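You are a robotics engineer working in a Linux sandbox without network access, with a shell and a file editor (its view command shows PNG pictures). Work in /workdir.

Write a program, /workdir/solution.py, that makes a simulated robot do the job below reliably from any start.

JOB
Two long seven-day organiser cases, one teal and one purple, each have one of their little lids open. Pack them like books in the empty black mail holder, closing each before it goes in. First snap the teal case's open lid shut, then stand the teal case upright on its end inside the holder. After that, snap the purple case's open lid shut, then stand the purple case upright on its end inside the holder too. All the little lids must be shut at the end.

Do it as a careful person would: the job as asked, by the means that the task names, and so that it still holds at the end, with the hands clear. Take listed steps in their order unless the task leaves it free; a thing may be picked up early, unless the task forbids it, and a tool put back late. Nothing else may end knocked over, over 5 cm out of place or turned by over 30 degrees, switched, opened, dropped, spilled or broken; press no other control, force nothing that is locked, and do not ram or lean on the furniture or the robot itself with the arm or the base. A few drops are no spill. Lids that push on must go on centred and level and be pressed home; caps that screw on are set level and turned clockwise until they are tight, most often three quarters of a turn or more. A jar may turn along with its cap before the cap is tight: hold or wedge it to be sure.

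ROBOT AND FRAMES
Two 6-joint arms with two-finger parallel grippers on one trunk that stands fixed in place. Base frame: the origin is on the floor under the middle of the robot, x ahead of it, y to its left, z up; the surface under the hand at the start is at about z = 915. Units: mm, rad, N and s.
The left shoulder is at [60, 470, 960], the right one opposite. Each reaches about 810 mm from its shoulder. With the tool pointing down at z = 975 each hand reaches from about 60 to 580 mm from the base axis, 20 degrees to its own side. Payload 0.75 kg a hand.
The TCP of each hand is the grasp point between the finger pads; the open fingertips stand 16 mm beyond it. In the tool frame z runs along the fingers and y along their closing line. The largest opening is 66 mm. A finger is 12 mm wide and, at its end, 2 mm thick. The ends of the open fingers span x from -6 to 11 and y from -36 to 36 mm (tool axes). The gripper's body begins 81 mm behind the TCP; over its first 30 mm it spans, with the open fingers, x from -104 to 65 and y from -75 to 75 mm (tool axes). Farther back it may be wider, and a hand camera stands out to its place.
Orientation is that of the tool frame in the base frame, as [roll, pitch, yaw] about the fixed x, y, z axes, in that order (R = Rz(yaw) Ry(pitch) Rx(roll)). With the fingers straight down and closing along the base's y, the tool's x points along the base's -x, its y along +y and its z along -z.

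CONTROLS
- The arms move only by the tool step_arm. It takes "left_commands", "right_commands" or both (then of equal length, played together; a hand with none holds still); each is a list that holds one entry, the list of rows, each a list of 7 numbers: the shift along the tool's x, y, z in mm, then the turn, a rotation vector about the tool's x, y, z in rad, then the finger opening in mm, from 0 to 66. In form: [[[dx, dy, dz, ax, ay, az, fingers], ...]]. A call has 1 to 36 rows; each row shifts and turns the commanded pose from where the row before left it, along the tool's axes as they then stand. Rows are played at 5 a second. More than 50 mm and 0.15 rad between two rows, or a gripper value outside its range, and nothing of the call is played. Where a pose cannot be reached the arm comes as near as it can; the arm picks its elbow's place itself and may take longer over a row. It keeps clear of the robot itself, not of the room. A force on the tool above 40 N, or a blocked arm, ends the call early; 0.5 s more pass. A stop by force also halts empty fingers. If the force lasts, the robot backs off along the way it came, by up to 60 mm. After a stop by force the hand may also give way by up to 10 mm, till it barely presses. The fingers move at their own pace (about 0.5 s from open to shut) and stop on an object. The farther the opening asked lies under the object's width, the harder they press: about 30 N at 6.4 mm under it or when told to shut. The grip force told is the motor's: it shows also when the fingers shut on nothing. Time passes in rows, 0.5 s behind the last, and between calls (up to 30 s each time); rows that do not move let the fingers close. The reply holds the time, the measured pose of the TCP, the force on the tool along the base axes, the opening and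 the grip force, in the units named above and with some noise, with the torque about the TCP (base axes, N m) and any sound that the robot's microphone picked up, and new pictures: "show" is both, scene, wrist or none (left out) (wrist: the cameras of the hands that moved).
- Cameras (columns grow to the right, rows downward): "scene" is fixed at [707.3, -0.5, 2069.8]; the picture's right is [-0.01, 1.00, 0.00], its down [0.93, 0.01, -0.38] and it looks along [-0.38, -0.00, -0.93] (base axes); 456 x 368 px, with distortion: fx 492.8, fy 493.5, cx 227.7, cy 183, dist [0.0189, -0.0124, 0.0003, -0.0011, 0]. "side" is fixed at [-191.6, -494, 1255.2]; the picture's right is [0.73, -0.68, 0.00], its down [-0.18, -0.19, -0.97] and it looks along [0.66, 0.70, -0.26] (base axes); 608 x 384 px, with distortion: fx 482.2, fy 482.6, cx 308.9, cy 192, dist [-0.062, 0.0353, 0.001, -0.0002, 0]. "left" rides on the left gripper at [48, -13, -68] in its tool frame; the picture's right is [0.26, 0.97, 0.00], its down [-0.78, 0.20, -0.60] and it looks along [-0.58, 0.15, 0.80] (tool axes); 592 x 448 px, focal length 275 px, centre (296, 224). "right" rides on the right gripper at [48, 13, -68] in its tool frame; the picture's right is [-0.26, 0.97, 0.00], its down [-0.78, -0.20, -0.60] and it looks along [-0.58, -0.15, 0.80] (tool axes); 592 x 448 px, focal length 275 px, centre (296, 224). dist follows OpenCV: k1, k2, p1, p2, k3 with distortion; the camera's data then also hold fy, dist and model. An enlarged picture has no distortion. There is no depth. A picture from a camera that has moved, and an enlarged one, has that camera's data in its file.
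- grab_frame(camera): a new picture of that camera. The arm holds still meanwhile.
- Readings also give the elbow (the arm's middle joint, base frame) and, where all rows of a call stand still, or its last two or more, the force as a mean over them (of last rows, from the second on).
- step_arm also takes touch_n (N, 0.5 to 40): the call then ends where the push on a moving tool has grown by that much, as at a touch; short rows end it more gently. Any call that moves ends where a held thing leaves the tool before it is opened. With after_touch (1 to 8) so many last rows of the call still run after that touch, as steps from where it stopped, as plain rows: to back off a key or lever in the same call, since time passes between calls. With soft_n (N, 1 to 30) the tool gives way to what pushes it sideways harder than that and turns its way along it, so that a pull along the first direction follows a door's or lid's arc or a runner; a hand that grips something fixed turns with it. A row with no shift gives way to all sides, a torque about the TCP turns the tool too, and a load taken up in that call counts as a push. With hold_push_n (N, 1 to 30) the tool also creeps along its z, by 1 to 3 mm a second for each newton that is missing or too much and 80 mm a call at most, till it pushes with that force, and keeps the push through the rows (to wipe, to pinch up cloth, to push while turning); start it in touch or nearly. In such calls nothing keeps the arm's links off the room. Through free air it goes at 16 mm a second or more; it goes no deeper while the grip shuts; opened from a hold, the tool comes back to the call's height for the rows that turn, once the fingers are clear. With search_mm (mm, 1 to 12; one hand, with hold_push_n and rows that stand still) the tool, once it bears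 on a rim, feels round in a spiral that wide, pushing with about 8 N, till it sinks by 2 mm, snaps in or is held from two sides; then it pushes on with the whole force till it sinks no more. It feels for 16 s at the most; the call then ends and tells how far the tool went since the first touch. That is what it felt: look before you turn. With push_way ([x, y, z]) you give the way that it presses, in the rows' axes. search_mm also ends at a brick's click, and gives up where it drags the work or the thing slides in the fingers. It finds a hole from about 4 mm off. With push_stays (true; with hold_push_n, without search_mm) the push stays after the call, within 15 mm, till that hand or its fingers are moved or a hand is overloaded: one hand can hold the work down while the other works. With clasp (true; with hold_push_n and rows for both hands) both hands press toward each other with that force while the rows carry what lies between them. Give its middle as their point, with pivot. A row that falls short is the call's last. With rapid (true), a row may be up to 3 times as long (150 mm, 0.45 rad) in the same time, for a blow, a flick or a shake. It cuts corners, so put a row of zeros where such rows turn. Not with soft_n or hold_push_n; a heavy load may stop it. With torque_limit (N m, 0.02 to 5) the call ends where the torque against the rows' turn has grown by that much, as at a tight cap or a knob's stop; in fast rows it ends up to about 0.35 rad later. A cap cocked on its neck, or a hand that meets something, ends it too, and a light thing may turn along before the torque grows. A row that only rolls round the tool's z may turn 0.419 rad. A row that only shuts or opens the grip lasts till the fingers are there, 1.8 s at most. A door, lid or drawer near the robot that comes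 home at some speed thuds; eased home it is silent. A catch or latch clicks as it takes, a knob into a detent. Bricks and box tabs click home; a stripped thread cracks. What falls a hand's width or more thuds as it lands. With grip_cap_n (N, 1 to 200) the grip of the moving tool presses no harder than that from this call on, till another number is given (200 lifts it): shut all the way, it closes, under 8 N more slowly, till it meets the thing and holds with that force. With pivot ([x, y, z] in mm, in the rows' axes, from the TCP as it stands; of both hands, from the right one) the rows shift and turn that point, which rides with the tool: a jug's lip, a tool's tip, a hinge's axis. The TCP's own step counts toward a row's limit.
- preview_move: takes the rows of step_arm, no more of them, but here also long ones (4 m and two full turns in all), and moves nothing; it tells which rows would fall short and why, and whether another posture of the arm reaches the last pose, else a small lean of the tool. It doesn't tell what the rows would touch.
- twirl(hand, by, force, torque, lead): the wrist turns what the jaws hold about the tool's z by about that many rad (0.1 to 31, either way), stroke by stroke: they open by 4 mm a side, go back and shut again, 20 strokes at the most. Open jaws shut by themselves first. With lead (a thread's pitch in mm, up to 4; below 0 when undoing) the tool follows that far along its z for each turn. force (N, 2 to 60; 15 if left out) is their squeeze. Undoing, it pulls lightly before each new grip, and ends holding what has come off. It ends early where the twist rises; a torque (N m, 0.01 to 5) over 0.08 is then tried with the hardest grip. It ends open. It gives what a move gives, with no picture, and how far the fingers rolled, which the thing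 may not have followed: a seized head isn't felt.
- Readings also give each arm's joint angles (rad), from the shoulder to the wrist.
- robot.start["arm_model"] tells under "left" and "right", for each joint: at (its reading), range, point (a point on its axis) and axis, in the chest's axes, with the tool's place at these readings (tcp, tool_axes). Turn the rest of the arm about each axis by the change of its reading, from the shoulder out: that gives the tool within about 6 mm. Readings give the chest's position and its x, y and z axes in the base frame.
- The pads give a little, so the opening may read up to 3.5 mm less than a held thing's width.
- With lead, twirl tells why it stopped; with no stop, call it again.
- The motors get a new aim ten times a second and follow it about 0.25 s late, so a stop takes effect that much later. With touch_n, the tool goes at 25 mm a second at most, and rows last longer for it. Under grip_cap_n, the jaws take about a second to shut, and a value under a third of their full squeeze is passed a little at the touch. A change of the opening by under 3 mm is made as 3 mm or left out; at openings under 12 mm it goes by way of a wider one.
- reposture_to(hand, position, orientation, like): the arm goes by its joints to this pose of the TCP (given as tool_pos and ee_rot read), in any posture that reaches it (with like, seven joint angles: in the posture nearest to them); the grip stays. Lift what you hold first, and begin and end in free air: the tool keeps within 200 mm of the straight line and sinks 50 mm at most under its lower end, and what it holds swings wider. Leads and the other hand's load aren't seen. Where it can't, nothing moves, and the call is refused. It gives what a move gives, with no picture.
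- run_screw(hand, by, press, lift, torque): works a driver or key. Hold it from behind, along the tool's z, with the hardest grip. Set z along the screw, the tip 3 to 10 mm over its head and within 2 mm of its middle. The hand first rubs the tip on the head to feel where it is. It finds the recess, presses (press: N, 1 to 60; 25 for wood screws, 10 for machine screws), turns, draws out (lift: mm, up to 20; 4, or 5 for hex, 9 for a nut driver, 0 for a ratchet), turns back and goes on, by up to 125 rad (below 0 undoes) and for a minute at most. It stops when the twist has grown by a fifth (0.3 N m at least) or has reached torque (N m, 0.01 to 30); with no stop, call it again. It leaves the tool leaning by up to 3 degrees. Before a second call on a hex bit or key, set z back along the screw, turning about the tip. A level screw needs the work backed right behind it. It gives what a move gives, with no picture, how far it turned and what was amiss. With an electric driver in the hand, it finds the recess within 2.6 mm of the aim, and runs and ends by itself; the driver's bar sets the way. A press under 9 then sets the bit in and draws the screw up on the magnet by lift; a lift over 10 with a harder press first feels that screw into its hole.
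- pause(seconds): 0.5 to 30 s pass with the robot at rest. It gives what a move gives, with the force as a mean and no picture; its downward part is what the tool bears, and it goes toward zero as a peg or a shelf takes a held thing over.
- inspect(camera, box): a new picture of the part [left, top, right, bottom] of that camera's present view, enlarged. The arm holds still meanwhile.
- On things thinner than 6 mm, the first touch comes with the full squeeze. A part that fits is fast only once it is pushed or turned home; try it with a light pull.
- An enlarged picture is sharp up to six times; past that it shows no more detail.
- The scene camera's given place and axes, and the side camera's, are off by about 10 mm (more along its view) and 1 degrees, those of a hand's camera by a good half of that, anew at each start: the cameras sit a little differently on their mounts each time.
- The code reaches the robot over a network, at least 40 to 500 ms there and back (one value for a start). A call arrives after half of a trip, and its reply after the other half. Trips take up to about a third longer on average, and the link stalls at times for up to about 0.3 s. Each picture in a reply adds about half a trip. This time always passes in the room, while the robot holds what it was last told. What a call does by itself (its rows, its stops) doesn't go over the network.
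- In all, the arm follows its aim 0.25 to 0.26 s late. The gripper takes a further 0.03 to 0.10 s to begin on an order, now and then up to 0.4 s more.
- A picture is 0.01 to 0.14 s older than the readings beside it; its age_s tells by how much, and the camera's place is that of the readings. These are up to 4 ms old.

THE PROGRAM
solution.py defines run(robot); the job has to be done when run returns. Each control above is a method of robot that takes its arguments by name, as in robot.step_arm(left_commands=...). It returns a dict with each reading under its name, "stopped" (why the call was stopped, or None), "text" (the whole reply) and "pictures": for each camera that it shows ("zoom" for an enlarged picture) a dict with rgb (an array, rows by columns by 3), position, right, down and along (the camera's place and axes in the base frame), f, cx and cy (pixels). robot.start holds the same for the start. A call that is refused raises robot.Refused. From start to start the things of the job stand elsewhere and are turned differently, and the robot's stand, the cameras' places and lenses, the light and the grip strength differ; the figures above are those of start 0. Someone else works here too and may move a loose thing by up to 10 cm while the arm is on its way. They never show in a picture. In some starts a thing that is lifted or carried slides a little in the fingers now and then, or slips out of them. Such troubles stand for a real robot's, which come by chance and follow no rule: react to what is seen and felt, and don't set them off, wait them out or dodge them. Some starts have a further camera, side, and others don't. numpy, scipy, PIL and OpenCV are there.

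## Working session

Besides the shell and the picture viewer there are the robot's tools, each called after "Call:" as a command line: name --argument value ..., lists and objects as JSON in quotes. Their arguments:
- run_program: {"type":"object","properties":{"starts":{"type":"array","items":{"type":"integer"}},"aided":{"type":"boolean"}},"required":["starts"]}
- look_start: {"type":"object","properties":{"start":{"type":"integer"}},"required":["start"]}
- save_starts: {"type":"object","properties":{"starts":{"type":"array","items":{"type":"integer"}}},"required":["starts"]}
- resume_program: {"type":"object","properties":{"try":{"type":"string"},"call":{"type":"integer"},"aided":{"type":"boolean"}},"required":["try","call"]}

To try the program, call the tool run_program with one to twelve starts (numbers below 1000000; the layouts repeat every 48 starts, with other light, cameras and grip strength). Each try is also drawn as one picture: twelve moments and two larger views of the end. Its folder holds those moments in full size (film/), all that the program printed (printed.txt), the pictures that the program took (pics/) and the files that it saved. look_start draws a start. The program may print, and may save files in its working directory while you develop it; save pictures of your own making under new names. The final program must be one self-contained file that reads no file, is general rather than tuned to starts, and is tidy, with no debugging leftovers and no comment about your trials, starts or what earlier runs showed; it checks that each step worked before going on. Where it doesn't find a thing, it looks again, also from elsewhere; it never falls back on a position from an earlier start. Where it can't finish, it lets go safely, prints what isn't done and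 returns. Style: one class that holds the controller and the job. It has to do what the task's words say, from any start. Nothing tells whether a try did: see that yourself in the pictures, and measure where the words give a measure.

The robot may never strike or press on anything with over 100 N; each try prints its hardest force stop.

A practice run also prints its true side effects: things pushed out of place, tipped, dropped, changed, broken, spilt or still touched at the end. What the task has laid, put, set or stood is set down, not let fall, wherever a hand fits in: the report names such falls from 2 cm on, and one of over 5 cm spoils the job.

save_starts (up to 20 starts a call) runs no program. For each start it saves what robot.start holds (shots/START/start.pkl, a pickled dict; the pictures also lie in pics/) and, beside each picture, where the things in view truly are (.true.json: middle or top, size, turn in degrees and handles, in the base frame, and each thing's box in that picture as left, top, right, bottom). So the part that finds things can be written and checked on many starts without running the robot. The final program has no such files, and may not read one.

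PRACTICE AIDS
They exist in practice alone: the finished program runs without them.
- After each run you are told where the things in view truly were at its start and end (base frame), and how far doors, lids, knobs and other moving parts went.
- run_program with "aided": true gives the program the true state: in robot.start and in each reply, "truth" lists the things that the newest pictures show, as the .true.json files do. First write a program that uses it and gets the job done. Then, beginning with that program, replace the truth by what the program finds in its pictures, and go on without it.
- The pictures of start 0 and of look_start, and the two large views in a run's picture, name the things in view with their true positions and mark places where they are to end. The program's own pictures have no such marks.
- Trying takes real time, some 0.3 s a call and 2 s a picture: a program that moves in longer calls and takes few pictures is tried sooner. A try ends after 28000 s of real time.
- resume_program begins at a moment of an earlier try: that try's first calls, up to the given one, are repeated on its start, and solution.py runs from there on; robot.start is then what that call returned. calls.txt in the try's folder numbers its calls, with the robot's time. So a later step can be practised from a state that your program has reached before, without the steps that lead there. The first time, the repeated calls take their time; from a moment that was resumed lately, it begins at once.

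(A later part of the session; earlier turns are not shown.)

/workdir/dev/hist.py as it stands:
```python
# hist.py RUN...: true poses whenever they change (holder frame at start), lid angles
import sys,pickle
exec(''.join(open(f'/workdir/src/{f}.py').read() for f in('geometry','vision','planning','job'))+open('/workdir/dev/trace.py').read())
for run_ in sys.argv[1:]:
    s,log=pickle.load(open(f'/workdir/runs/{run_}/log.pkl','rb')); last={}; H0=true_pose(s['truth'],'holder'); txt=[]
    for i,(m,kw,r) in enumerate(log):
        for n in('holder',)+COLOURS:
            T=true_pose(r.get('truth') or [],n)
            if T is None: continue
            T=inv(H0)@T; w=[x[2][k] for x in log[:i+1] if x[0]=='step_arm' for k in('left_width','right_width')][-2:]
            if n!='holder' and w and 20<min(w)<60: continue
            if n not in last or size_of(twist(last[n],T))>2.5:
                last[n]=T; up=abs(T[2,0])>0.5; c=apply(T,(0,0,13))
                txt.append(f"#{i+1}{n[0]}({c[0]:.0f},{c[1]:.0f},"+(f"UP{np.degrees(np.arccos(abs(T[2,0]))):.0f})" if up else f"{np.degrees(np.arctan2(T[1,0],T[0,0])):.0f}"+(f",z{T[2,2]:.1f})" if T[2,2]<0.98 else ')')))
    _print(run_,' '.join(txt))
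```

Call:
run_program --starts '[267,242,250,255,263,264,268,275,277,285]' --aided true

```text
start 267: the program ran to its end; ended at 1738 s after 633 calls; force stops 0; side effects: mail holder tipped; mail holder was pushed out of place; picture: runs/015_start267/film.png
truly, at the start (base frame, mm): wednesday lid middle [509.0, -90.0, 971.0], turned to 70.0 degrees (shut 0.0, open 110.0); pill organiser middle [511.0, -77.0, 928.0], turned 172.0 degrees; mail holder top [375.0, 20.0, 919.0], turned 0.0 degrees; spare friday lid middle [417.0, -259.0, 971.0], turned to 70.0 degrees (shut 0.0, open 110.0); pill organiser middle [468.0, -212.0, 928.0], turned -148.0 degrees; mail holder middle [375.0, 20.0, 1040.0], turned 0.0 degrees; spare saturday lid middle [377.0, -259.0, 943.0], turned to -0.0 degrees (shut 0.0, open 110.0); spare thursday lid middle [435.0, -223.0, 943.0], turned to -0.0 degrees (shut 0.0, open 110.0); saturday lid middle [411.0, -55.0, 943.0], turned to -0.0 degrees (shut 0.0, open 110.0); spare wednesday lid middle [464.0, -205.0, 943.0], turned to -0.0 degrees (shut 0.0, open 110.0); friday lid middle [445.0, -60.0, 943.0], turned to -0.0 degrees (shut 0.0, open 110.0); sun lotion tube middle [405.0, -365.0, 965.0], turned -155.0 degrees; spare tuesday lid middle [492.0, -187.0, 943.0], turned to -0.0 degrees (shut 0.0, open 110.0); hand cream tube middle [470.0, -345.0, 982.0], turned -165.0 degrees; thursday lid middle [478.0, -64.0, 943.0], turned to -0.0 degrees (shut 0.0, open 110.0); spare monday lid middle [521.0, -169.0, 943.0], turned to -0.0 degrees (shut 0.0, open 110.0)
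truly, at the end (base frame, mm): pill organiser middle [-151.0, 713.0, 20.0], turned 114.0 degrees; mail holder top [351.0, 94.0, 40.0], turned -50.0 degrees; spare friday lid middle [404.0, -181.0, 943.0], turned to -0.0 degrees (shut 0.0, open 110.0); pill organiser middle [469.0, -158.0, 928.0], turned -154.0 degrees
truly, parts that move: wednesday lid turns from 0 (shut) to 110 (open) degrees: 70 at the start, -0 to 70.1 on the way, -0 at the end; spare friday lid turns from 0 (shut) to 110 (open) degrees: 70 at the start, -0 to 70 on the way, -0 at the end; spare saturday lid turns from 0 (shut) to 110 (open) degrees: -0 at the start, -0 to 0.1 on the way, -0 at the end; spare thursday lid turns from 0 (shut) to 110 (open) degrees: -0 at the start, -0 to -0 on the way, -0 at the end; saturday lid turns from 0 (shut) to 110 (open) degrees: -0 at the start, -0 to -0 on the way, 0 at the end; spare wednesday lid turns from 0 (shut) to 110 (open) degrees: -0 at the start, -0 to -0 on the way, -0 at the end; friday lid turns from 0 (shut) to 110 (open) degrees: -0 at the start, -0 to -0 on the way, 0 at the end; spare tuesday lid turns from 0 (shut) to 110 (open) degrees: -0 at the start, -0 to -0 on the way, -0 at the end
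setback: the holder is not seen where it should be
setback: the holder is not seen where it should be
setback: the teal case is not to be seen
setback: the teal case is not to be seen
setback: the teal case is not to be seen
setback: the teal case is not to be seen
setback: the teal case is not to be seen
setback: the teal case is not to be seen
setback: the teal case is not to be seen
setback: the teal case is not to be seen
setback: the teal case is not to be seen
setback: the teal case is not to be seen
setback: the teal case is not to be seen
setback: the teal case is not to be seen
setback: the teal case is not to be seen
setback: the teal case is not to be seen
setback: the teal case is not to be seen
setback: the teal case is not to be seen
not done: the teal case doesn't stand in the holder
not done: the purple case doesn't stand in the holder

start 242: the program ran to its end; ended at 534 s after 310 calls; force stops 0; side effects: none; picture: runs/015_start242/film.png
truly, at the start (base frame, mm): wednesday lid middle [449.0, 206.0, 971.0], turned to 70.0 degrees (shut 0.0, open 110.0); pill organiser middle [440.0, 215.0, 928.0], turned -134.0 degrees; mail holder top [251.0, 279.0, 919.0], turned 45.0 degrees; spare friday lid middle [406.0, 63.0, 971.0], turned to 70.0 degrees (shut 0.0, open 110.0); pill organiser middle [445.0, 120.0, 928.0], turned -135.0 degrees; mail holder middle [251.0, 279.0, 1040.0], turned 45.0 degrees; thursday lid middle [410.0, 196.0, 943.0], turned to -0.0 degrees (shut 0.0, open 110.0); friday lid middle [387.0, 171.0, 943.0], turned to -0.0 degrees (shut 0.0, open 110.0); saturday lid middle [364.0, 147.0, 943.0], turned to -0.0 degrees (shut 0.0, open 110.0); tuesday lid middle [457.0, 245.0, 943.0], turned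 to -0.0 degrees (shut 0.0, open 110.0); monday lid middle [481.0, 270.0, 943.0], turned to -0.0 degrees (shut 0.0, open 110.0); leaf magnet middle [488.0, 573.0, 1213.0], turned -45.0 degrees; sunday lid middle [504.0, 295.0, 943.0], turned to -0.0 degrees (shut 0.0, open 110.0); supper plan note middle [491.0, 576.0, 1100.0], turned -45.0 degrees; spare tuesday lid middle [464.0, 150.0, 943.0], turned to -0.0 degrees (shut 0.0, open 110.0); spare wednesday lid middle [440.0, 126.0, 943.0], turned to -0.0 degrees (shut 0.0, open 110.0)
truly, at the end (base frame, mm): wednesday lid middle [276.0, 279.0, 1038.0], turned to 0.0 degrees (shut 0.0, open 110.0); pill organiser middle [272.0, 296.0, 1038.0], turned -36.0 degrees; mail holder top [251.0, 276.0, 919.0], turned 44.0 degrees; spare friday lid middle [213.0, 227.0, 1106.0], turned to 0.0 degrees (shut 0.0, open 110.0); pill organiser middle [202.0, 240.0, 1038.0], turned 144.0 degrees; spare saturday lid middle [213.0, 227.0, 1140.0], turned to 0.0 degrees (shut 0.0, open 110.0); spare thursday lid middle [213.0, 227.0, 1072.0], turned to 0.0 degrees (shut 0.0, open 110.0); spare wednesday lid middle [213.0, 227.0, 1038.0], turned to 0.0 degrees (shut 0.0, open 110.0); spare tuesday lid middle [213.0, 227.0, 1004.0], turned to 0.0 degrees (shut 0.0, open 110.0); spare monday lid middle [213.0, 227.0, 970.0], turned to 0.0 degrees (shut 0.0, open 110.0); mail holder middle [251.0, 276.0, 1040.0], turned 44.0 degrees; monday lid middle [276.0, 279.0, 1106.0], turned to 0.0 degrees (shut 0.0, open 110.0); sunday lid middle [276.0, 279.0, 1140.0], turned to 0.0 degrees (shut 0.0, open 110.0); tuesday lid middle [276.0, 279.0, 1072.0], turned to 0.0 degrees (shut 0.0, open 110.0); spare sunday lid middle [213.0, 227.0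, 936.0], turned to 0.0 degrees (shut 0.0, open 110.0); thursday lid middle [276.0, 279.0, 1004.0], turned to 0.0 degrees (shut 0.0, open 110.0)
truly, parts that move: wednesday lid turns from 0 (shut) to 110 (open) degrees: 70 at the start, -0 to 70 on the way, 0 at the end; spare friday lid turns from 0 (shut) to 110 (open) degrees: 70 at the start, -0 to 70 on the way, 0 at the end; thursday lid turns from 0 (shut) to 110 (open) degrees: -0 at the start, -0 to -0 on the way, 0 at the end; friday lid turns from 0 (shut) to 110 (open) degrees: -0 at the start, -0 to -0 on the way, 0 at the end; saturday lid turns from 0 (shut) to 110 (open) degrees: -0 at the start, -0 to -0 on the way, 0 at the end; tuesday lid turns from 0 (shut) to 110 (open) degrees: -0 at the start, -0 to -0 on the way, 0 at the end; monday lid turns from 0 (shut) to 110 (open) degrees: -0 at the start, -0 to -0 on the way, 0 at the end; sunday lid turns from 0 (shut) to 110 (open) degrees: -0 at the start, -0 to -0 on the way, 0 at the end

start 250: the program ran to its end; ended at 594 s after 322 calls; force stops 0; side effects: none; picture: runs/015_start250/film.png
truly, at the start (base frame, mm): wednesday lid middle [335.0, 159.0, 971.0], turned to 70.0 degrees (shut 0.0, open 110.0); pill organiser middle [342.0, 148.0, 928.0], turned 31.0 degrees; mail holder top [251.0, 209.0, 919.0], turned 45.0 degrees; spare friday lid middle [455.0, 104.0, 971.0], turned to 70.0 degrees (shut 0.0, open 110.0); pill organiser middle [414.0, 48.0, 928.0], turned 44.0 degrees; mail holder middle [251.0, 209.0, 1040.0], turned 45.0 degrees; spare sunday lid middle [347.0, -28.0, 943.0], turned to -0.0 degrees (shut 0.0, open 110.0); spare monday lid middle [371.0, -5.0, 943.0], turned to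 -0.0 degrees (shut 0.0, open 110.0); spare tuesday lid middle [396.0, 19.0, 943.0], turned to -0.0 degrees (shut 0.0, open 110.0); sunday lid middle [258.0, 89.0, 943.0], turned to -0.0 degrees (shut 0.0, open 110.0); monday lid middle [287.0, 106.0, 943.0], turned to -0.0 degrees (shut 0.0, open 110.0); spare wednesday lid middle [420.0, 42.0, 943.0], turned to -0.0 degrees (shut 0.0, open 110.0); tuesday lid middle [316.0, 123.0, 943.0], turned to -0.0 degrees (shut 0.0, open 110.0); thursday lid middle [375.0, 158.0, 943.0], turned to -0.0 degrees (shut 0.0, open 110.0); friday lid middle [404.0, 175.0, 943.0], turned to -0.0 degrees (shut 0.0, open 110.0); spare thursday lid middle [445.0, 66.0, 943.0], turned to -0.0 degrees (shut 0.0, open 110.0)
truly, at the end (base frame, mm): wednesday lid middle [270.0, 216.0, 1038.0], turned to 0.0 degrees (shut 0.0, open 110.0); pill organiser middle [274.0, 233.0, 1038.0], turned -33.0 degrees; mail holder top [251.0, 209.0, 919.0], turned 45.0 degrees; spare friday lid middle [215.0, 153.0, 970.0], turned to 0.0 degrees (shut 0.0, open 110.0); pill organiser middle [213.0, 170.0, 1038.0], turned -34.0 degrees; spare sunday lid middle [215.0, 153.0, 1140.0], turned to 0.0 degrees (shut 0.0, open 110.0); spare monday lid middle [215.0, 153.0, 1106.0], turned to 0.0 degrees (shut 0.0, open 110.0); spare tuesday lid middle [215.0, 153.0, 1072.0], turned to 0.0 degrees (shut 0.0, open 110.0); spare wednesday lid middle [215.0, 153.0, 1038.0], turned to 0.0 degrees (shut 0.0, open 110.0); sunday lid middle [270.0, 216.0, 1140.0], turned to 0.0 degrees (shut 0.0, open 110.0); monday lid middle [270.0, 216.0, 1106.0], turned to 0.0 degrees (shut 0.0, open 110.0); mail holder middle [251.0, 209.0, 1040.0], turned 45.0 degrees; spare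 thursday lid middle [215.0, 153.0, 1004.0], turned to 0.0 degrees (shut 0.0, open 110.0); tuesday lid middle [270.0, 216.0, 1072.0], turned to 0.0 degrees (shut 0.0, open 110.0); thursday lid middle [270.0, 216.0, 1004.0], turned to 0.0 degrees (shut 0.0, open 110.0); spare saturday lid middle [215.0, 153.0, 936.0], turned to 0.0 degrees (shut 0.0, open 110.0)
truly, parts that move: wednesday lid turns from 0 (shut) to 110 (open) degrees: 70 at the start, -0 to 70 on the way, 0 at the end; spare friday lid turns from 0 (shut) to 110 (open) degrees: 70 at the start, -0 to 70 on the way, 0 at the end; spare sunday lid turns from 0 (shut) to 110 (open) degrees: -0 at the start, -0 to -0 on the way, 0 at the end; spare monday lid turns from 0 (shut) to 110 (open) degrees: -0 at the start, -0 to -0 on the way, 0 at the end; spare tuesday lid turns from 0 (shut) to 110 (open) degrees: -0 at the start, -0 to -0 on the way, 0 at the end; sunday lid turns from 0 (shut) to 110 (open) degrees: -0 at the start, -0 to -0 on the way, 0 at the end; monday lid turns from 0 (shut) to 110 (open) degrees: -0 at the start, -0 to -0 on the way, 0 at the end; spare wednesday lid turns from 0 (shut) to 110 (open) degrees: -0 at the start, -0 to -0 on the way, 0 at the end

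start 255: the program ran to its end; ended at 376 s after 217 calls; force stops 0; side effects: none; picture: runs/015_start255/film.png
truly, at the start (base frame, mm): wednesday lid middle [359.0, -35.0, 971.0], turned to 70.0 degrees (shut 0.0, open 110.0); pill organiser middle [358.0, -48.0, 928.0], turned -3.0 degrees; mail holder top [325.0, 70.0, 919.0], turned 0.0 degrees; spare friday lid middle [251.0, -165.0, 971.0], turned to 70.0 degrees (shut 0.0, open 110.0); pill organiser middle [320.0, -172.0, 928.0], turned 164.0 degrees; sun lotion tube middle [355.0, -315.0, 965.0], turned -155.0 degrees; hand cream tube middle [420.0, -295.0, 982.0], turned -165.0 degrees; spare tuesday lid middle [355.0, -174.0, 943.0], turned to -0.0 degrees (shut 0.0, open 110.0); spare wednesday lid middle [322.0, -164.0, 943.0], turned to -0.0 degrees (shut 0.0, open 110.0); spare monday lid middle [388.0, -183.0, 943.0], turned to -0.0 degrees (shut 0.0, open 110.0); craft glue bottle middle [405.0, -400.0, 990.0], turned -180.0 degrees; spare thursday lid middle [290.0, -155.0, 943.0], turned to -0.0 degrees (shut 0.0, open 110.0); spare sunday lid middle [420.0, -193.0, 943.0], turned to -0.0 degrees (shut 0.0, open 110.0); spare saturday lid middle [224.0, -136.0, 943.0], turned to -0.0 degrees (shut 0.0, open 110.0); powder jar middle [555.0, -325.0, 982.0], turned -120.0 degrees; tuesday lid middle [324.0, -55.0, 943.0], turned to -0.0 degrees (shut 0.0, open 110.0)
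truly, at the end (base frame, mm): wednesday lid middle [294.0, 64.0, 1038.0], turned to -0.0 degrees (shut 0.0, open 110.0); pill organiser middle [286.0, 79.0, 1038.0], turned 90.0 degrees; mail holder top [325.0, 70.0, 919.0], turned 0.0 degrees; spare friday lid middle [386.0, 64.0, 1106.0], turned to 0.0 degrees (shut 0.0, open 110.0); pill organiser middle [378.0, 79.0, 1038.0], turned 90.0 degrees; saturday lid middle [294.0, 64.0, 1140.0], turned to -0.0 degrees (shut 0.0, open 110.0); friday lid middle [294.0, 64.0, 1106.0], turned to 0.0 degrees (shut 0.0, open 110.0); thursday lid middle [294.0, 64.0, 1072.0], turned to 0.0 degrees (shut 0.0, open 110.0); tuesday lid middle [294.0, 64.0, 1004.0], turned to 0.0 degrees (shut 0.0, open 110.0); monday lid middle [294.0, 64.0, 970.0], turned to 0.0 degrees (shut 0.0, open 110.0)
truly, parts that move: wednesday lid turns from 0 (shut) to 110 (open) degrees: 70 at the start, -0 to 70 on the way, -0 at the end; spare friday lid turns from 0 (shut) to 110 (open) degrees: 70 at the start, -0 to 70 on the way, 0 at the end; spare tuesday lid turns from 0 (shut) to 110 (open) degrees: -0 at the start, -0 to -0 on the way, 0 at the end; spare wednesday lid turns from 0 (shut) to 110 (open) degrees: -0 at the start, -0 to -0 on the way, 0 at the end; spare monday lid turns from 0 (shut) to 110 (open) degrees: -0 at the start, -0 to -0 on the way, 0 at the end; spare thursday lid turns from 0 (shut) to 110 (open) degrees: -0 at the start, -0 to -0 on the way, 0 at the end; spare sunday lid turns from 0 (shut) to 110 (open) degrees: -0 at the start, -0 to -0 on the way, 0 at the end; spare saturday lid turns from 0 (shut) to 110 (open) degrees: -0 at the start, -0 to -0 on the way, 0 at the end

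start 263: the program ran to its end; ended at 648 s after 324 calls; force stops 0; side effects: none; picture: runs/015_start263/film.png
truly, at the start (base frame, mm): wednesday lid middle [395.0, 227.0, 971.0], turned to 70.0 degrees (shut 0.0, open 110.0); pill organiser middle [402.0, 216.0, 928.0], turned 33.0 degrees; mail holder top [286.0, 244.0, 919.0], turned 45.0 degrees; spare friday lid middle [399.0, 25.0, 971.0], turned to 70.0 degrees (shut 0.0, open 110.0); pill organiser middle [426.0, 88.0, 928.0], turned -124.0 degrees; mail holder middle [286.0, 244.0, 1040.0], turned 45.0 degrees; spare saturday lid middle [362.0, 9.0, 943.0], turned to -0.0 degrees (shut 0.0, open 110.0); spare thursday lid middle [401.0, 65.0, 943.0], turned to -0.0 degrees (shut 0.0, open 110.0); tuesday lid middle [378.0, 191.0, 943.0], turned to -0.0 degrees (shut 0.0, open 110.0); monday lid middle [349.0, 172.0, 943.0], turned to -0.0 degrees (shut 0.0, open 110.0); sunday lid middle [321.0, 154.0, 943.0], turned to -0.0 degrees (shut 0.0, open 110.0); thursday lid middle [435.0, 228.0, 943.0], turned to -0.0 degrees (shut 0.0, open 110.0); spare wednesday lid middle [420.0, 93.0, 943.0], turned to -0.0 degrees (shut 0.0, open 110.0); friday lid middle [463.0, 247.0, 943.0], turned to -0.0 degrees (shut 0.0, open 110.0); saturday lid middle [492.0, 265.0, 943.0], turned to -0.0 degrees (shut 0.0, open 110.0); spare sunday lid middle [477.0, 177.0, 943.0], turned to -0.0 degrees (shut 0.0, open 110.0)
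truly, at the end (base frame, mm): wednesday lid middle [352.0, 282.0, 1038.0], turned to 0.0 degrees (shut 0.0, open 110.0); pill organiser middle [335.0, 285.0, 1038.0], turned 136.0 degrees; mail holder top [287.0, 244.0, 919.0], turned 45.0 degrees; spare friday lid middle [251.0, 194.0, 1106.0], turned to 0.0 degrees (shut 0.0, open 110.0); pill organiser middle [240.0, 208.0, 1038.0], turned -87.0 degrees; spare saturday lid middle [251.0, 194.0, 1140.0], turned to 0.0 degrees (shut 0.0, open 110.0); spare thursday lid middle [251.0, 194.0, 1072.0], turned to 0.0 degrees (shut 0.0, open 110.0); spare wednesday lid middle [251.0, 194.0, 1038.0], turned to 0.0 degrees (shut 0.0, open 110.0); spare tuesday lid middle [251.0, 194.0, 1004.0], turned to 0.0 degrees (shut 0.0, open 110.0); mail holder middle [287.0, 244.0, 1040.0], turned 45.0 degrees; spare monday lid middle [251.0, 194.0, 970.0], turned to 0.0 degrees (shut 0.0, open 110.0); spare sunday lid middle [251.0, 194.0, 936.0], turned to 0.0 degrees (shut 0.0, open 110.0); friday lid middle [352.0, 282.0, 1106.0], turned to 0.0 degrees (shut 0.0, open 110.0); saturday lid middle [352.0, 282.0, 1140.0], turned to 0.0 degrees (shut 0.0, open 110.0); thursday lid middle [352.0, 282.0, 1072.0], turned to 0.0 degrees (shut 0.0, open 110.0); tuesday lid middle [352.0, 282.0, 1004.0], turned to 0.0 degrees (shut 0.0, open 110.0)
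truly, parts that move: wednesday lid turns from 0 (shut) to 110 (open) degrees: 70 at the start, -0 to 70 on the way, 0 at the end; spare friday lid turns from 0 (shut) to 110 (open) degrees: 70 at the start, -0 to 70 on the way, 0 at the end; spare saturday lid turns from 0 (shut) to 110 (open) degrees: -0 at the start, -0 to -0 on the way, 0 at the end; spare thursday lid turns from 0 (shut) to 110 (open) degrees: -0 at the start, -0 to -0 on the way, 0 at the end; tuesday lid turns from 0 (shut) to 110 (open) degrees: -0 at the start, -0 to -0 on the way, 0 at the end; monday lid turns from 0 (shut) to 110 (open) degrees: -0 at the start, -0 to -0 on the way, 0 at the end; sunday lid turns from 0 (shut) to 110 (open) degrees: -0 at the start, -0 to -0 on the way, 0 at the end; thursday lid turns from 0 (shut) to 110 (open) degrees: -0 at the start, -0 to -0 on the way, 0 at the end

start 264: the program ran to its end; ended at 661 s after 346 calls; force stops 0; side effects: none; picture: runs/015_start264/film.png
truly, at the start (base frame, mm): wednesday lid middle [533.0, 154.0, 971.0], turned to 70.0 degrees (shut 0.0, open 110.0); pill organiser middle [527.0, 166.0, 928.0], turned -154.0 degrees; mail holder top [322.0, 138.0, 919.0], turned 45.0 degrees; spare friday lid middle [439.0, -85.0, 971.0], turned to 70.0 degrees (shut 0.0, open 110.0); pill organiser middle [485.0, -34.0, 928.0], turned -143.0 degrees; mail holder middle [322.0, 138.0, 1040.0], turned 45.0 degrees; spare saturday lid middle [399.0, -89.0, 943.0], turned to -0.0 degrees (shut 0.0, open 110.0); saturday lid middle [432.0, 129.0, 943.0], turned to -0.0 degrees (shut 0.0, open 110.0); friday lid middle [463.0, 144.0, 943.0], turned to -0.0 degrees (shut 0.0, open 110.0); thursday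 lid middle [493.0, 158.0, 943.0], turned to -0.0 degrees (shut 0.0, open 110.0); spare thursday lid middle [453.0, -48.0, 943.0], turned to -0.0 degrees (shut 0.0, open 110.0); spare wednesday lid middle [480.0, -27.0, 943.0], turned to -0.0 degrees (shut 0.0, open 110.0); tuesday lid middle [555.0, 188.0, 943.0], turned to -0.0 degrees (shut 0.0, open 110.0); monday lid middle [585.0, 202.0, 943.0], turned to -0.0 degrees (shut 0.0, open 110.0); spare tuesday lid middle [507.0, -7.0, 943.0], turned to -0.0 degrees (shut 0.0, open 110.0); supper plan note middle [562.0, 435.0, 1100.0], turned -45.0 degrees
truly, at the end (base frame, mm): wednesday lid middle [342.0, 145.0, 1038.0], turned to 0.0 degrees (shut 0.0, open 110.0); pill organiser middle [342.0, 162.0, 1038.0], turned -35.0 degrees; mail holder top [322.0, 138.0, 919.0], turned 45.0 degrees; spare friday lid middle [284.0, 96.0, 1106.0], turned to 0.0 degrees (shut 0.0, open 110.0); pill organiser middle [271.0, 106.0, 1038.0], turned 143.0 degrees; spare saturday lid middle [284.0, 96.0, 1140.0], turned to 0.0 degrees (shut 0.0, open 110.0); spare thursday lid middle [284.0, 96.0, 1072.0], turned to 0.0 degrees (shut 0.0, open 110.0); spare wednesday lid middle [284.0, 96.0, 1038.0], turned to 0.0 degrees (shut 0.0, open 110.0); spare tuesday lid middle [284.0, 96.0, 1004.0], turned to 0.0 degrees (shut 0.0, open 110.0); mail holder middle [322.0, 138.0, 1040.0], turned 45.0 degrees; sunday lid middle [342.0, 145.0, 1140.0], turned to 0.0 degrees (shut 0.0, open 110.0); monday lid middle [342.0, 145.0, 1106.0], turned to 0.0 degrees (shut 0.0, open 110.0); spare monday lid middle [284.0, 96.0, 970.0], turned to 0.0 degrees (shut 0.0, open 110.0); tuesday lid middle [342.0, 145.0, 1072.0], turned to 0.0 degrees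 (shut 0.0, open 110.0); spare sunday lid middle [284.0, 96.0, 936.0], turned to -0.0 degrees (shut 0.0, open 110.0); thursday lid middle [342.0, 145.0, 1004.0], turned to 0.0 degrees (shut 0.0, open 110.0)
truly, parts that move: wednesday lid turns from 0 (shut) to 110 (open) degrees: 70 at the start, -0 to 70 on the way, 0 at the end; spare friday lid turns from 0 (shut) to 110 (open) degrees: 70 at the start, -0 to 70 on the way, 0 at the end; spare saturday lid turns from 0 (shut) to 110 (open) degrees: -0 at the start, -0 to -0 on the way, 0 at the end; saturday lid turns from 0 (shut) to 110 (open) degrees: -0 at the start, -0 to -0 on the way, 0 at the end; friday lid turns from 0 (shut) to 110 (open) degrees: -0 at the start, -0 to -0 on the way, 0 at the end; thursday lid turns from 0 (shut) to 110 (open) degrees: -0 at the start, -0 to -0 on the way, 0 at the end; spare thursday lid turns from 0 (shut) to 110 (open) degrees: -0 at the start, -0 to -0 on the way, 0 at the end; spare wednesday lid turns from 0 (shut) to 110 (open) degrees: -0 at the start, -0 to -0 on the way, 0 at the end

start 268: the program ran to its end; ended at 649 s after 354 calls; force stops 0; side effects: none; picture: runs/015_start268/film.png
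truly, at the start (base frame, mm): wednesday lid middle [384.0, 180.0, 971.0], turned to 70.0 degrees (shut 0.0, open 110.0); pill organiser middle [375.0, 189.0, 928.0], turned -137.0 degrees; mail holder top [216.0, 244.0, 919.0], turned 45.0 degrees; spare friday lid middle [371.0, 28.0, 971.0], turned to 70.0 degrees (shut 0.0, open 110.0); pill organiser middle [410.0, 85.0, 928.0], turned -135.0 degrees; mail holder middle [216.0, 244.0, 1040.0], turned 45.0 degrees; tuesday lid middle [395.0, 218.0, 943.0], turned to -0.0 degrees (shut 0.0, open 110.0); monday lid middle [419.0, 241.0, 943.0], turned to -0.0 degrees (shut 0.0, open 110.0); sunday lid middle [444.0, 265.0, 943.0], turned to -0.0 degrees (shut 0.0, open 110.0); thursday lid middle [345.0, 171.0, 943.0], turned to -0.0 degrees (shut 0.0, open 110.0); friday lid middle [320.0, 148.0, 943.0], turned to -0.0 degrees (shut 0.0, open 110.0); supper plan note middle [456.0, 541.0, 1100.0], turned -45.0 degrees; leaf magnet middle [453.0, 538.0, 1213.0], turned -45.0 degrees; saturday lid middle [296.0, 125.0, 943.0], turned to -0.0 degrees (shut 0.0, open 110.0); pizza magnet middle [592.0, 401.0, 1105.0], turned -45.0 degrees; plumber magnet middle [596.0, 398.0, 1185.0], turned -45.0 degrees
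truly, at the end (base frame, mm): wednesday lid middle [179.0, 194.0, 1038.0], turned to 0.0 degrees (shut 0.0, open 110.0); pill organiser middle [166.0, 205.0, 1038.0], turned 130.0 degrees; mail holder top [213.0, 245.0, 919.0], turned 43.0 degrees; spare friday lid middle [260.0, 289.0, 970.0], turned to 0.0 degrees (shut 0.0, open 110.0); pill organiser middle [265.0, 272.0, 1038.0], turned -50.0 degrees; friday lid middle [179.0, 194.0, 1106.0], turned to 0.0 degrees (shut 0.0, open 110.0); saturday lid middle [179.0, 194.0, 1140.0], turned to 0.0 degrees (shut 0.0, open 110.0); thursday lid middle [179.0, 194.0, 1072.0], turned to 0.0 degrees (shut 0.0, open 110.0); tuesday lid middle [179.0, 194.0, 1004.0], turned to 0.0 degrees (shut 0.0, open 110.0); mail holder middle [213.0, 245.0, 1040.0], turned 43.0 degrees; monday lid middle [179.0, 194.0, 970.0], turned to -0.0 degrees (shut 0.0, open 110.0); spare monday lid middle [260.0, 289.0, 1106.0], turned to 0.0 degrees (shut 0.0, open 110.0); spare sunday lid middle [260.0, 289.0, 1140.0], turned to 0.0 degrees (shut 0.0, open 110.0); spare tuesday lid middle [260.0, 289.0, 1072.0], turned to 0.0 degrees (shut 0.0, open 110.0); spare wednesday lid middle [260.0, 289.0, 1038.0], turned to 0.0 degrees (shut 0.0, open 110.0); sunday lid middle [179.0, 194.0, 936.0], turned to 0.0 degrees (shut 0.0, open 110.0)
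truly, parts that move: wednesday lid turns from 0 (shut) to 110 (open) degrees: 70 at the start, -0 to 70 on the way, 0 at the end; spare friday lid turns from 0 (shut) to 110 (open) degrees: 70 at the start, -0 to 70 on the way, 0 at the end; tuesday lid turns from 0 (shut) to 110 (open) degrees: -0 at the start, -0 to -0 on the way, 0 at the end; monday lid turns from 0 (shut) to 110 (open) degrees: -0 at the start, -0 to -0 on the way, -0 at the end; sunday lid turns from 0 (shut) to 110 (open) degrees: -0 at the start, -0 to -0 on the way, 0 at the end; thursday lid turns from 0 (shut) to 110 (open) degrees: -0 at the start, -0 to -0 on the way, 0 at the end; friday lid turns from 0 (shut) to 110 (open) degrees: -0 at the start, -0 to -0 on the way, 0 at the end; saturday lid turns from 0 (shut) to 110 (open) degrees: -0 at the start, -0 to 0.1 on the way, 0 at the end

start 275: the program ran to its end; ended at 325 s after 186 calls; force stops 0; side effects: none; picture: runs/015_start275/film.png
truly, at the start (base frame, mm): wednesday lid middle [326.0, -242.0, 971.0], turned to 70.0 degrees (shut 0.0, open 110.0); pill organiser middle [339.0, -242.0, 928.0], turned 88.0 degrees; mail holder top [425.0, -30.0, 919.0], turned 0.0 degrees; spare friday lid middle [444.0, -298.0, 971.0], turned to 70.0 degrees (shut 0.0, open 110.0); pill organiser middle [506.0, -268.0, 928.0], turned -165.0 degrees; sunday lid middle [343.0, -344.0, 943.0], turned to -0.0 degrees (shut 0.0, open 110.0); monday lid middle [345.0, -310.0, 943.0], turned to -0.0 degrees (shut 0.0, open 110.0); tuesday lid middle [346.0, -276.0, 943.0], turned to -0.0 degrees (shut 0.0, open 110.0); sun lotion tube middle [455.0, -415.0, 965.0], turned -155.0 degrees; spare saturday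 lid middle [405.0, -286.0, 943.0], turned to -0.0 degrees (shut 0.0, open 110.0); thursday lid middle [348.0, -208.0, 943.0], turned to -0.0 degrees (shut 0.0, open 110.0); hand cream tube middle [520.0, -395.0, 982.0], turned -165.0 degrees; craft glue bottle middle [505.0, -500.0, 990.0], turned -180.0 degrees; spare thursday lid middle [471.0, -269.0, 943.0], turned to -0.0 degrees (shut 0.0, open 110.0); friday lid middle [350.0, -174.0, 943.0], turned to -0.0 degrees (shut 0.0, open 110.0); spare wednesday lid middle [504.0, -260.0, 943.0], turned to -0.0 degrees (shut 0.0, open 110.0)
truly, at the end (base frame, mm): wednesday lid middle [397.0, -36.0, 1038.0], turned to 0.0 degrees (shut 0.0, open 110.0); pill organiser middle [388.0, -21.0, 1038.0], turned 89.0 degrees; spare friday lid middle [481.0, -37.0, 970.0], turned to 0.0 degrees (shut 0.0, open 110.0); pill organiser middle [489.0, -21.0, 1038.0], turned -89.0 degrees
truly, parts that move: wednesday lid turns from 0 (shut) to 110 (open) degrees: 70 at the start, -0 to 70 on the way, 0 at the end; spare friday lid turns from 0 (shut) to 110 (open) degrees: 70 at the start, -0 to 70 on the way, 0 at the end; sunday lid turns from 0 (shut) to 110 (open) degrees: -0 at the start, -0 to -0 on the way, 0 at the end; monday lid turns from 0 (shut) to 110 (open) degrees: -0 at the start, -0 to -0 on the way, 0 at the end; tuesday lid turns from 0 (shut) to 110 (open) degrees: -0 at the start, -0 to -0 on the way, 0 at the end; spare saturday lid turns from 0 (shut) to 110 (open) degrees: -0 at the start, -0 to -0 on the way, 0 at the end; thursday lid turns from 0 (shut) to 110 (open) degrees: -0 at the start, -0 to -0 on the way, -0 at the end; spare thursday lid turns from 0 (shut) to 110 (open) degrees: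 -0 at the start, -0 to -0 on the way, 0 at the end

start 277: the program ran to its end; ended at 441 s after 234 calls; force stops 1, the hardest at 40 N; side effects: none; picture: runs/015_start277/film.png
truly, at the start (base frame, mm): wednesday lid middle [404.0, 44.0, 971.0], turned to 70.0 degrees (shut 0.0, open 110.0); pill organiser middle [404.0, 32.0, 928.0], turned 1.0 degrees; mail holder top [375.0, 115.0, 919.0], turned 1.0 degrees; spare friday lid middle [332.0, -143.0, 971.0], turned to 70.0 degrees (shut 0.0, open 110.0); pill organiser middle [400.0, -130.0, 928.0], turned 180.0 degrees; mail holder middle [375.0, 115.0, 1040.0], turned 1.0 degrees; spare saturday lid middle [298.0, -122.0, 943.0], turned to -0.0 degrees (shut 0.0, open 110.0); spare thursday lid middle [366.0, -122.0, 943.0], turned to -0.0 degrees (shut 0.0, open 110.0); monday lid middle [336.0, 22.0, 943.0], turned to -0.0 degrees (shut 0.0, open 110.0); sunday lid middle [302.0, 21.0, 943.0], turned to -0.0 degrees (shut 0.0, open 110.0); tuesday lid middle [370.0, 23.0, 943.0], turned to -0.0 degrees (shut 0.0, open 110.0); spare wednesday lid middle [400.0, -122.0, 943.0], turned to -0.0 degrees (shut 0.0, open 110.0); thursday lid middle [438.0, 25.0, 943.0], turned to -0.0 degrees (shut 0.0, open 110.0); spare tuesday lid middle [434.0, -122.0, 943.0], turned to -0.0 degrees (shut 0.0, open 110.0); friday lid middle [472.0, 25.0, 943.0], turned to -0.0 degrees (shut 0.0, open 110.0); sun lotion tube middle [405.0, -265.0, 965.0], turned -155.0 degrees
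truly, at the end (base frame, mm): wednesday lid middle [434.0, 117.0, 1038.0], turned to 0.0 degrees (shut 0.0, open 110.0); pill organiser middle [443.0, 131.0, 1038.0], turned -84.0 degrees; mail holder top [377.0, 126.0, 919.0], turned 7.0 degrees; spare friday lid middle [348.0, 116.0, 1106.0], turned to 0.0 degrees (shut 0.0, open 110.0); pill organiser middle [341.0, 132.0, 1038.0], turned 94.0 degrees; spare saturday lid middle [348.0, 116.0, 1140.0], turned to 0.0 degrees (shut 0.0, open 110.0); spare thursday lid middle [348.0, 116.0, 1072.0], turned to 0.0 degrees (shut 0.0, open 110.0); spare wednesday lid middle [348.0, 116.0, 1038.0], turned to 0.0 degrees (shut 0.0, open 110.0); spare tuesday lid middle [348.0, 116.0, 1004.0], turned to 0.0 degrees (shut 0.0, open 110.0)
truly, parts that move: wednesday lid turns from 0 (shut) to 110 (open) degrees: 70 at the start, -0 to 70 on the way, 0 at the end; spare friday lid turns from 0 (shut) to 110 (open) degrees: 70 at the start, -0 to 70 on the way, 0 at the end; spare saturday lid turns from 0 (shut) to 110 (open) degrees: -0 at the start, -0 to -0 on the way, 0 at the end; spare thursday lid turns from 0 (shut) to 110 (open) degrees: -0 at the start, -0 to -0 on the way, 0 at the end; monday lid turns from 0 (shut) to 110 (open) degrees: -0 at the start, -0 to -0 on the way, 0 at the end; sunday lid turns from 0 (shut) to 110 (open) degrees: -0 at the start, -0 to 0.1 on the way, 0 at the end; tuesday lid turns from 0 (shut) to 110 (open) degrees: -0 at the start, -0 to -0 on the way, 0 at the end; spare wednesday lid turns from 0 (shut) to 110 (open) degrees: -0 at the start, -0 to -0 on the way, 0 at the end
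setback: the holder is not to be seen
setback: the right arm has met something
setback: the holder has been moved

start 285: the program ran to its end; ended at 440 s after 266 calls; force stops 0; side effects: none; picture: runs/015_start285/film.png
truly, at the start (base frame, mm): wednesday lid middle [356.0, 133.0, 971.0], turned to 70.0 degrees (shut 0.0, open 110.0); pill organiser middle [347.0, 142.0, 928.0], turned -136.0 degrees; mail holder top [216.0, 244.0, 919.0], turned 45.0 degrees; spare friday lid middle [371.0, 28.0, 971.0], turned to 70.0 degrees (shut 0.0, open 110.0); pill organiser middle [410.0, 85.0, 928.0], turned -135.0 degrees; mail holder middle [216.0, 244.0, 1040.0], turned 45.0 degrees; monday lid middle [391.0, 195.0, 943.0], turned to -0.0 degrees (shut 0.0, open 110.0); tuesday lid middle [366.0, 172.0, 943.0], turned to -0.0 degrees (shut 0.0, open 110.0); sunday lid middle [415.0, 219.0, 943.0], turned to -0.0 degrees (shut 0.0, open 110.0); thursday lid middle [317.0, 125.0, 943.0], turned to -0.0 degrees (shut 0.0, open 110.0); friday lid middle [292.0, 101.0, 943.0], turned to -0.0 degrees (shut 0.0, open 110.0); saturday lid middle [268.0, 78.0, 943.0], turned to -0.0 degrees (shut 0.0, open 110.0); spare monday lid middle [452.0, 139.0, 943.0], turned to -0.0 degrees (shut 0.0, open 110.0); spare tuesday lid middle [428.0, 115.0, 943.0], turned to -0.0 degrees (shut 0.0, open 110.0); spare sunday lid middle [476.0, 163.0, 943.0], turned to -0.0 degrees (shut 0.0, open 110.0); spare wednesday lid middle [404.0, 91.0, 943.0], turned to -0.0 degrees (shut 0.0, open 110.0)
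truly, at the end (base frame, mm): wednesday lid middle [258.0, 290.0, 1038.0], turned to 0.0 degrees (shut 0.0, open 110.0); pill organiser middle [263.0, 273.0, 1038.0], turned -42.0 degrees; spare friday lid middle [180.0, 196.0, 1106.0], turned to 0.0 degrees (shut 0.0, open 110.0); pill organiser middle [166.0, 207.0, 1038.0], turned 140.0 degrees; spare saturday lid middle [180.0, 196.0, 1140.0], turned to 0.0 degrees (shut 0.0, open 110.0); spare thursday lid middle [180.0, 196.0, 1072.0], turned to 0.0 degrees (shut 0.0, open 110.0); spare wednesday lid middle [180.0, 196.0, 1038.0], turned to 0.0 degrees (shut 0.0, open 110.0); spare tuesday lid middle [180.0, 196.0, 1004.0], turned to 0.0 degrees (shut 0.0, open 110.0); mail holder middle [216.0, 244.0, 1040.0], turned 45.0 degrees; spare monday lid middle [180.0, 196.0, 970.0], turned to 0.0 degrees (shut 0.0, open 110.0); monday lid middle [258.0, 290.0, 1106.0], turned to 0.0 degrees (shut 0.0, open 110.0); sunday lid middle [258.0, 290.0, 1140.0], turned to 0.0 degrees (shut 0.0, open 110.0); tuesday lid middle [258.0, 290.0, 1072.0], turned to 0.0 degrees (shut 0.0, open 110.0); spare sunday lid middle [180.0, 196.0, 936.0], turned to 0.0 degrees (shut 0.0, open 110.0); thursday lid middle [258.0, 290.0, 1004.0], turned to 0.0 degrees (shut 0.0, open 110.0); friday lid middle [258.0, 290.0, 970.0], turned to 0.0 degrees (shut 0.0, open 110.0)
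truly, parts that move: wednesday lid turns from 0 (shut) to 110 (open) degrees: 70 at the start, -0 to 70 on the way, 0 at the end; spare friday lid turns from 0 (shut) to 110 (open) degrees: 70 at the start, -0 to 70 on the way, 0 at the end; monday lid turns from 0 (shut) to 110 (open) degrees: -0 at the start, -0 to -0 on the way, 0 at the end; tuesday lid turns from 0 (shut) to 110 (open) degrees: -0 at the start, -0 to -0 on the way, 0 at the end; sunday lid turns from 0 (shut) to 110 (open) degrees: -0 at the start, -0 to -0 on the way, 0 at the end; thursday lid turns from 0 (shut) to 110 (open) degrees: -0 at the start, -0 to -0 on the way, 0 at the end; friday lid turns from 0 (shut) to 110 (open) degrees: -0 at the start, -0 to -0 on the way, 0 at the end; saturday lid turns from 0 (shut) to 110 (open) degrees: -0 at the start, -0 to -0 on the way, 0 at the end
```

```bash
cd /workdir; cp -r src /tmp/src_v15; grep -v '^ *\(move\|press\)' runs/015_start267/trace.txt | sed -n '/^take teal/,$p' | head -32 | cut -c1-260
```

```text
take teal #71 t=150
  slots 14s [ 0.1  0.1 12.1  1.3  0. ]
  plan_standing 4s right risk 0.6 pick 0.2 face 0 from (83,-154,-178) grasp [36.6 -4.  23. ] z[-0.5  0.  -0.9] x[-0.9  0.   0.5] slot [-39.   19.5] facing 90 tilt 0
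      q5=0.75@6 m0.60 cW=17@2
   lens #78 [ 1.  -5.5 -4.8] [88, 72, 58, 69, 91, 91, 92]
   look #78 h:150/229,124/178,22/22 t:160/195,162/181,148/172 p:204/234,179/192,33/47 skew(7 -4 -1|0.7 0.7 -0.1) eh(7 -2 -0|0.2 0.0 0.1) et(8 -2 -1|-0.5 -0.0 -0.2) ep(8 -2 -0|-0.4 -0.2 0.1)
   look #80 h:20/22 t:170/196 p:25/36 skew(7 -5 -1|0.8 0.8 -0.1) eh(7 -2 -0|0.2 0.0 0.1) et(8 -2 -1|-0.5 -0.0 -0.2) ep(8 -2 -0|-0.4 -0.2 0.1)
   look #88 h:154/231,117/178,12/18 t:173/206,161/179,165/203 p:189/231,61/66,37/45 skew(7 -4 -3|1.0 1.3 0.1) slip(1 -1 0|-0.5 -0.2 0.1) w49.8 eh(7 -2 -0|0.3 0.0 0.1) et(8 -2 -1|-1.0 -0.0 -0.1) ep(8 -2 -0|-0.5 -0.3 0.1)
stand  #88 t=195
   look #97 h:118/159,117/163,22/28 t:65/103,94/99,164/198 p:188/238,233/254,0/0 skew(-2 -5 -4|1.4 -1.1 -0.0) slip(0 -1 2|1.9 0.1 1.4) w49.0 eh(7 -1 -0|0.3 0.0 0.1) et(6 -1 1|0.3 -0.3 1.5) ep(8 -2 -0|-0.5 -0.3 0.1)
   look #103 h:122/160,113/163,44/47 t:62/115,86/92,160/200 p:195/238,234/254,0/0 skew(-1 -5 -4|1.4 -0.8 0.1) slip(0 -1 2|2.4 0.1 1.8) w49.0 eh(7 -1 -0|0.3 0.0 0.1) et(6 -1 0|0.2 -0.0 0.8) ep(8 -2 -0|-0.5 -0.3 0.1)
   look #109 h:107/151,112/163,17/22 t:38/82,63/68,166/198 p:191/237,240/253,0/0 skew(-1 -6 -3|1.4 -0.2 0.2) slip(0 -1 2|2.8 0.2 2.0) w49.0 eh(7 -1 -0|0.3 0.0 0.0) et(7 -1 1|-0.2 0.2 0.4) ep(8 -1 -0|-0.5 -0.3 0.1)
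   look #116 h:110/155,113/170,33/60 t:21/54,35/37,168/195 p:195/237,238/256,0/0 skew(-1 -6 -3|1.3 -0.0 0.2) slip(0 -1 2|2.9 0.2 2.0) w49.0 eh(7 -1 -0|0.3 -0.0 0.1) et(6 -1 0|-0.3 0.1 0.2) ep(8 -2 -0|-0.5 -0.3 0.1)
let_go  #116 t=234
   look #124 h:130/179,127/175,85/125 t:52/116,21/22,142/162 p:200/237,238/253,0/0 skew(0 -5 -3|1.4 0.1 0.1) eh(7 -1 -0|0.3 -0.0 0.1) et(6 -2 0|-0.8 0.1 1.0) ep(8 -2 -0|-0.5 -0.2 0.0)
survey  #124 t=250
  found teal #130 True (345 40 1038|68.6 -69.5 70.0) {} PACKED 78/136,19/21  eh(8 -2 -0|0.3 -0.0 0.0) ep(9 -3 -1|-0.9 -0.4 -0.0) et(6 -1 -0|-0.4 -0.8 1.8)
  found purple #130 True (472 -232 915|-0.0 0.0 -154.5) {5: 70}  186/239,232/253  eh(8 -2 -0|0.3 -0.0 0.0) et(6 -1 0|-0.4 -0.8 1.8) ep(9 -3 -1|-1.0 -0.5 -0.0)
drag purple #130 t=262
  stroke 0s right risk 0.0 z[ 0.  0. -1.] x[0.9 0.5 0. ] at [-2.6  3.7 53. ] [ 4.7 59.8  0. ]
   look #137 h:151/209,138/175,0/0 t:70/127,18/21,0/0 p:57/74,218/238,267/282 skew(-4 -6 -3|1.1 -1.2 0.5) eh(8 -2 -0|0.3 -0.0 -0.0) et(6 -0 0|-0.3 -1.0 1.8) ep(8 -2 -0|-0.5 -0.3 -0.1)
   look #141 h:0/0 t:0/0 p:59/64 skew(-4 -6 -3|0.5 -1.2 0.4) eh(8 -2 0|0.3 -0.0 -0.0) et(6 -0 0|-0.3 -1.0 1.8) ep(8 -2 -0|-0.6 -0.3 -0.1)
   look #158 h:137/205,132/173,17/24 t:66/120,17/21,0/0 p:92/115,207/227,253/281 skew(-5 -5 -3|1.2 -0.9 0.6) eh(8 -2 -0|0.3 -0.0 -0.0) et(6 -1 0|-0.3 -1.1 1.8) ep(9 -2 -0|-0.7 -0.4 0.0)
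shut_lid purple #158 t=335
  stroke 0s right risk 0.4 z[ 0.  0. -1.] x[-0. -1.  0.] at [ 68. -12.  53.] 
   look #164 h:142/205,130/173,0/0 t:60/114,18/22,0/0 p:198/249,222/238,46/53 skew(-4 8 -3|-1.4 0.4 0.4) eh(8 -2 -0|0.3 -0.0 -0.1) et(6 -1 0|-0.3 -1.1 1.7) ep(9 -2 -0|-0.7 -0.4 0.0)
   look #169 h:0/0 t:0/0 p:46/54 skew(-3 8 -2|-1.8 1.1 0.3) eh(8 -2 -0|0.3 -0.0 -0.1) et(6 -1 0|-0.3 -1.1 1.8) ep(9 -2 -0|-0.7 -0.4 0.1)
   look #173 h:0/0 t:0/0 p:99/149 skew(-2 8 -3|-1.8 1.0 0.0) eh(8 -2 -0|0.3 -0.0 -0.1) et(6 -1 0|-0.3 -1.1 1.7) ep(9 -3 -0|-0.6 -0.3 0.3)
     ! 176 ['heard'] None
   look #183 h:142/205,130/167,0/0 t:58/114,18/21,0/0 p:200/254,208/225,48/49 skew(-4 8 -3|-1.8 0.6 0.5) eh(8 -2 -0|0.3 -0.0 -0.1) et(6 -1 0|-0.3 -1.1 1.7) ep(9 -2 -0|-0.6 -0.3 -0.1)
take purple #183 t=381
  plan_standing 2s right risk 0.8 pick 0.2 face 0 from (86,-188,-155) grasp [65. -4. 24.] z[ 0.  0. -1.] x[1. 0. 0.] slot [54.  19.5] facing 90 tilt 0
```

```bash
cd /workdir; python dev/hist.py 015_start267 | cut -c1-400 | head -20; cat dev/near.py | head -5
```

```text
015_start267 #1h(0,0,0) #1t(136,-97,172) #1p(93,-232,-148) #33t(90,-144,180) #33p(88,-247,-153) #34t(88,-147,-179) #35t(84,-152,-178) #35p(88,-249,-154) #63t(83,-152,-178) #120t(-37,8,UP0) #150p(96,-200,-155) #151p(93,-193,-155) #152p(86,-187,-155) #200h(-6,20,15) #201h(-4,41,19) #202h(-24,74,-50) #225t(-526,694,113,z-1.0) #225p(93,-178,-154)
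# near.py RUN call: which balls are nearest to what at a logged call (readings, no skew)
import sys,os,pickle
os.environ['REPLAY']='1'
exec(''.join(open(f'/workdir/src/{f}.py').read() for f in('geometry','vision','planning','job'))+open('/workdir/dev/trace.py').read())
s,log=pickle.load(open(f'/workdir/runs/{sys.argv[1]}/log.pkl','rb')); H=true_pose(s['truth'],'holder')
```

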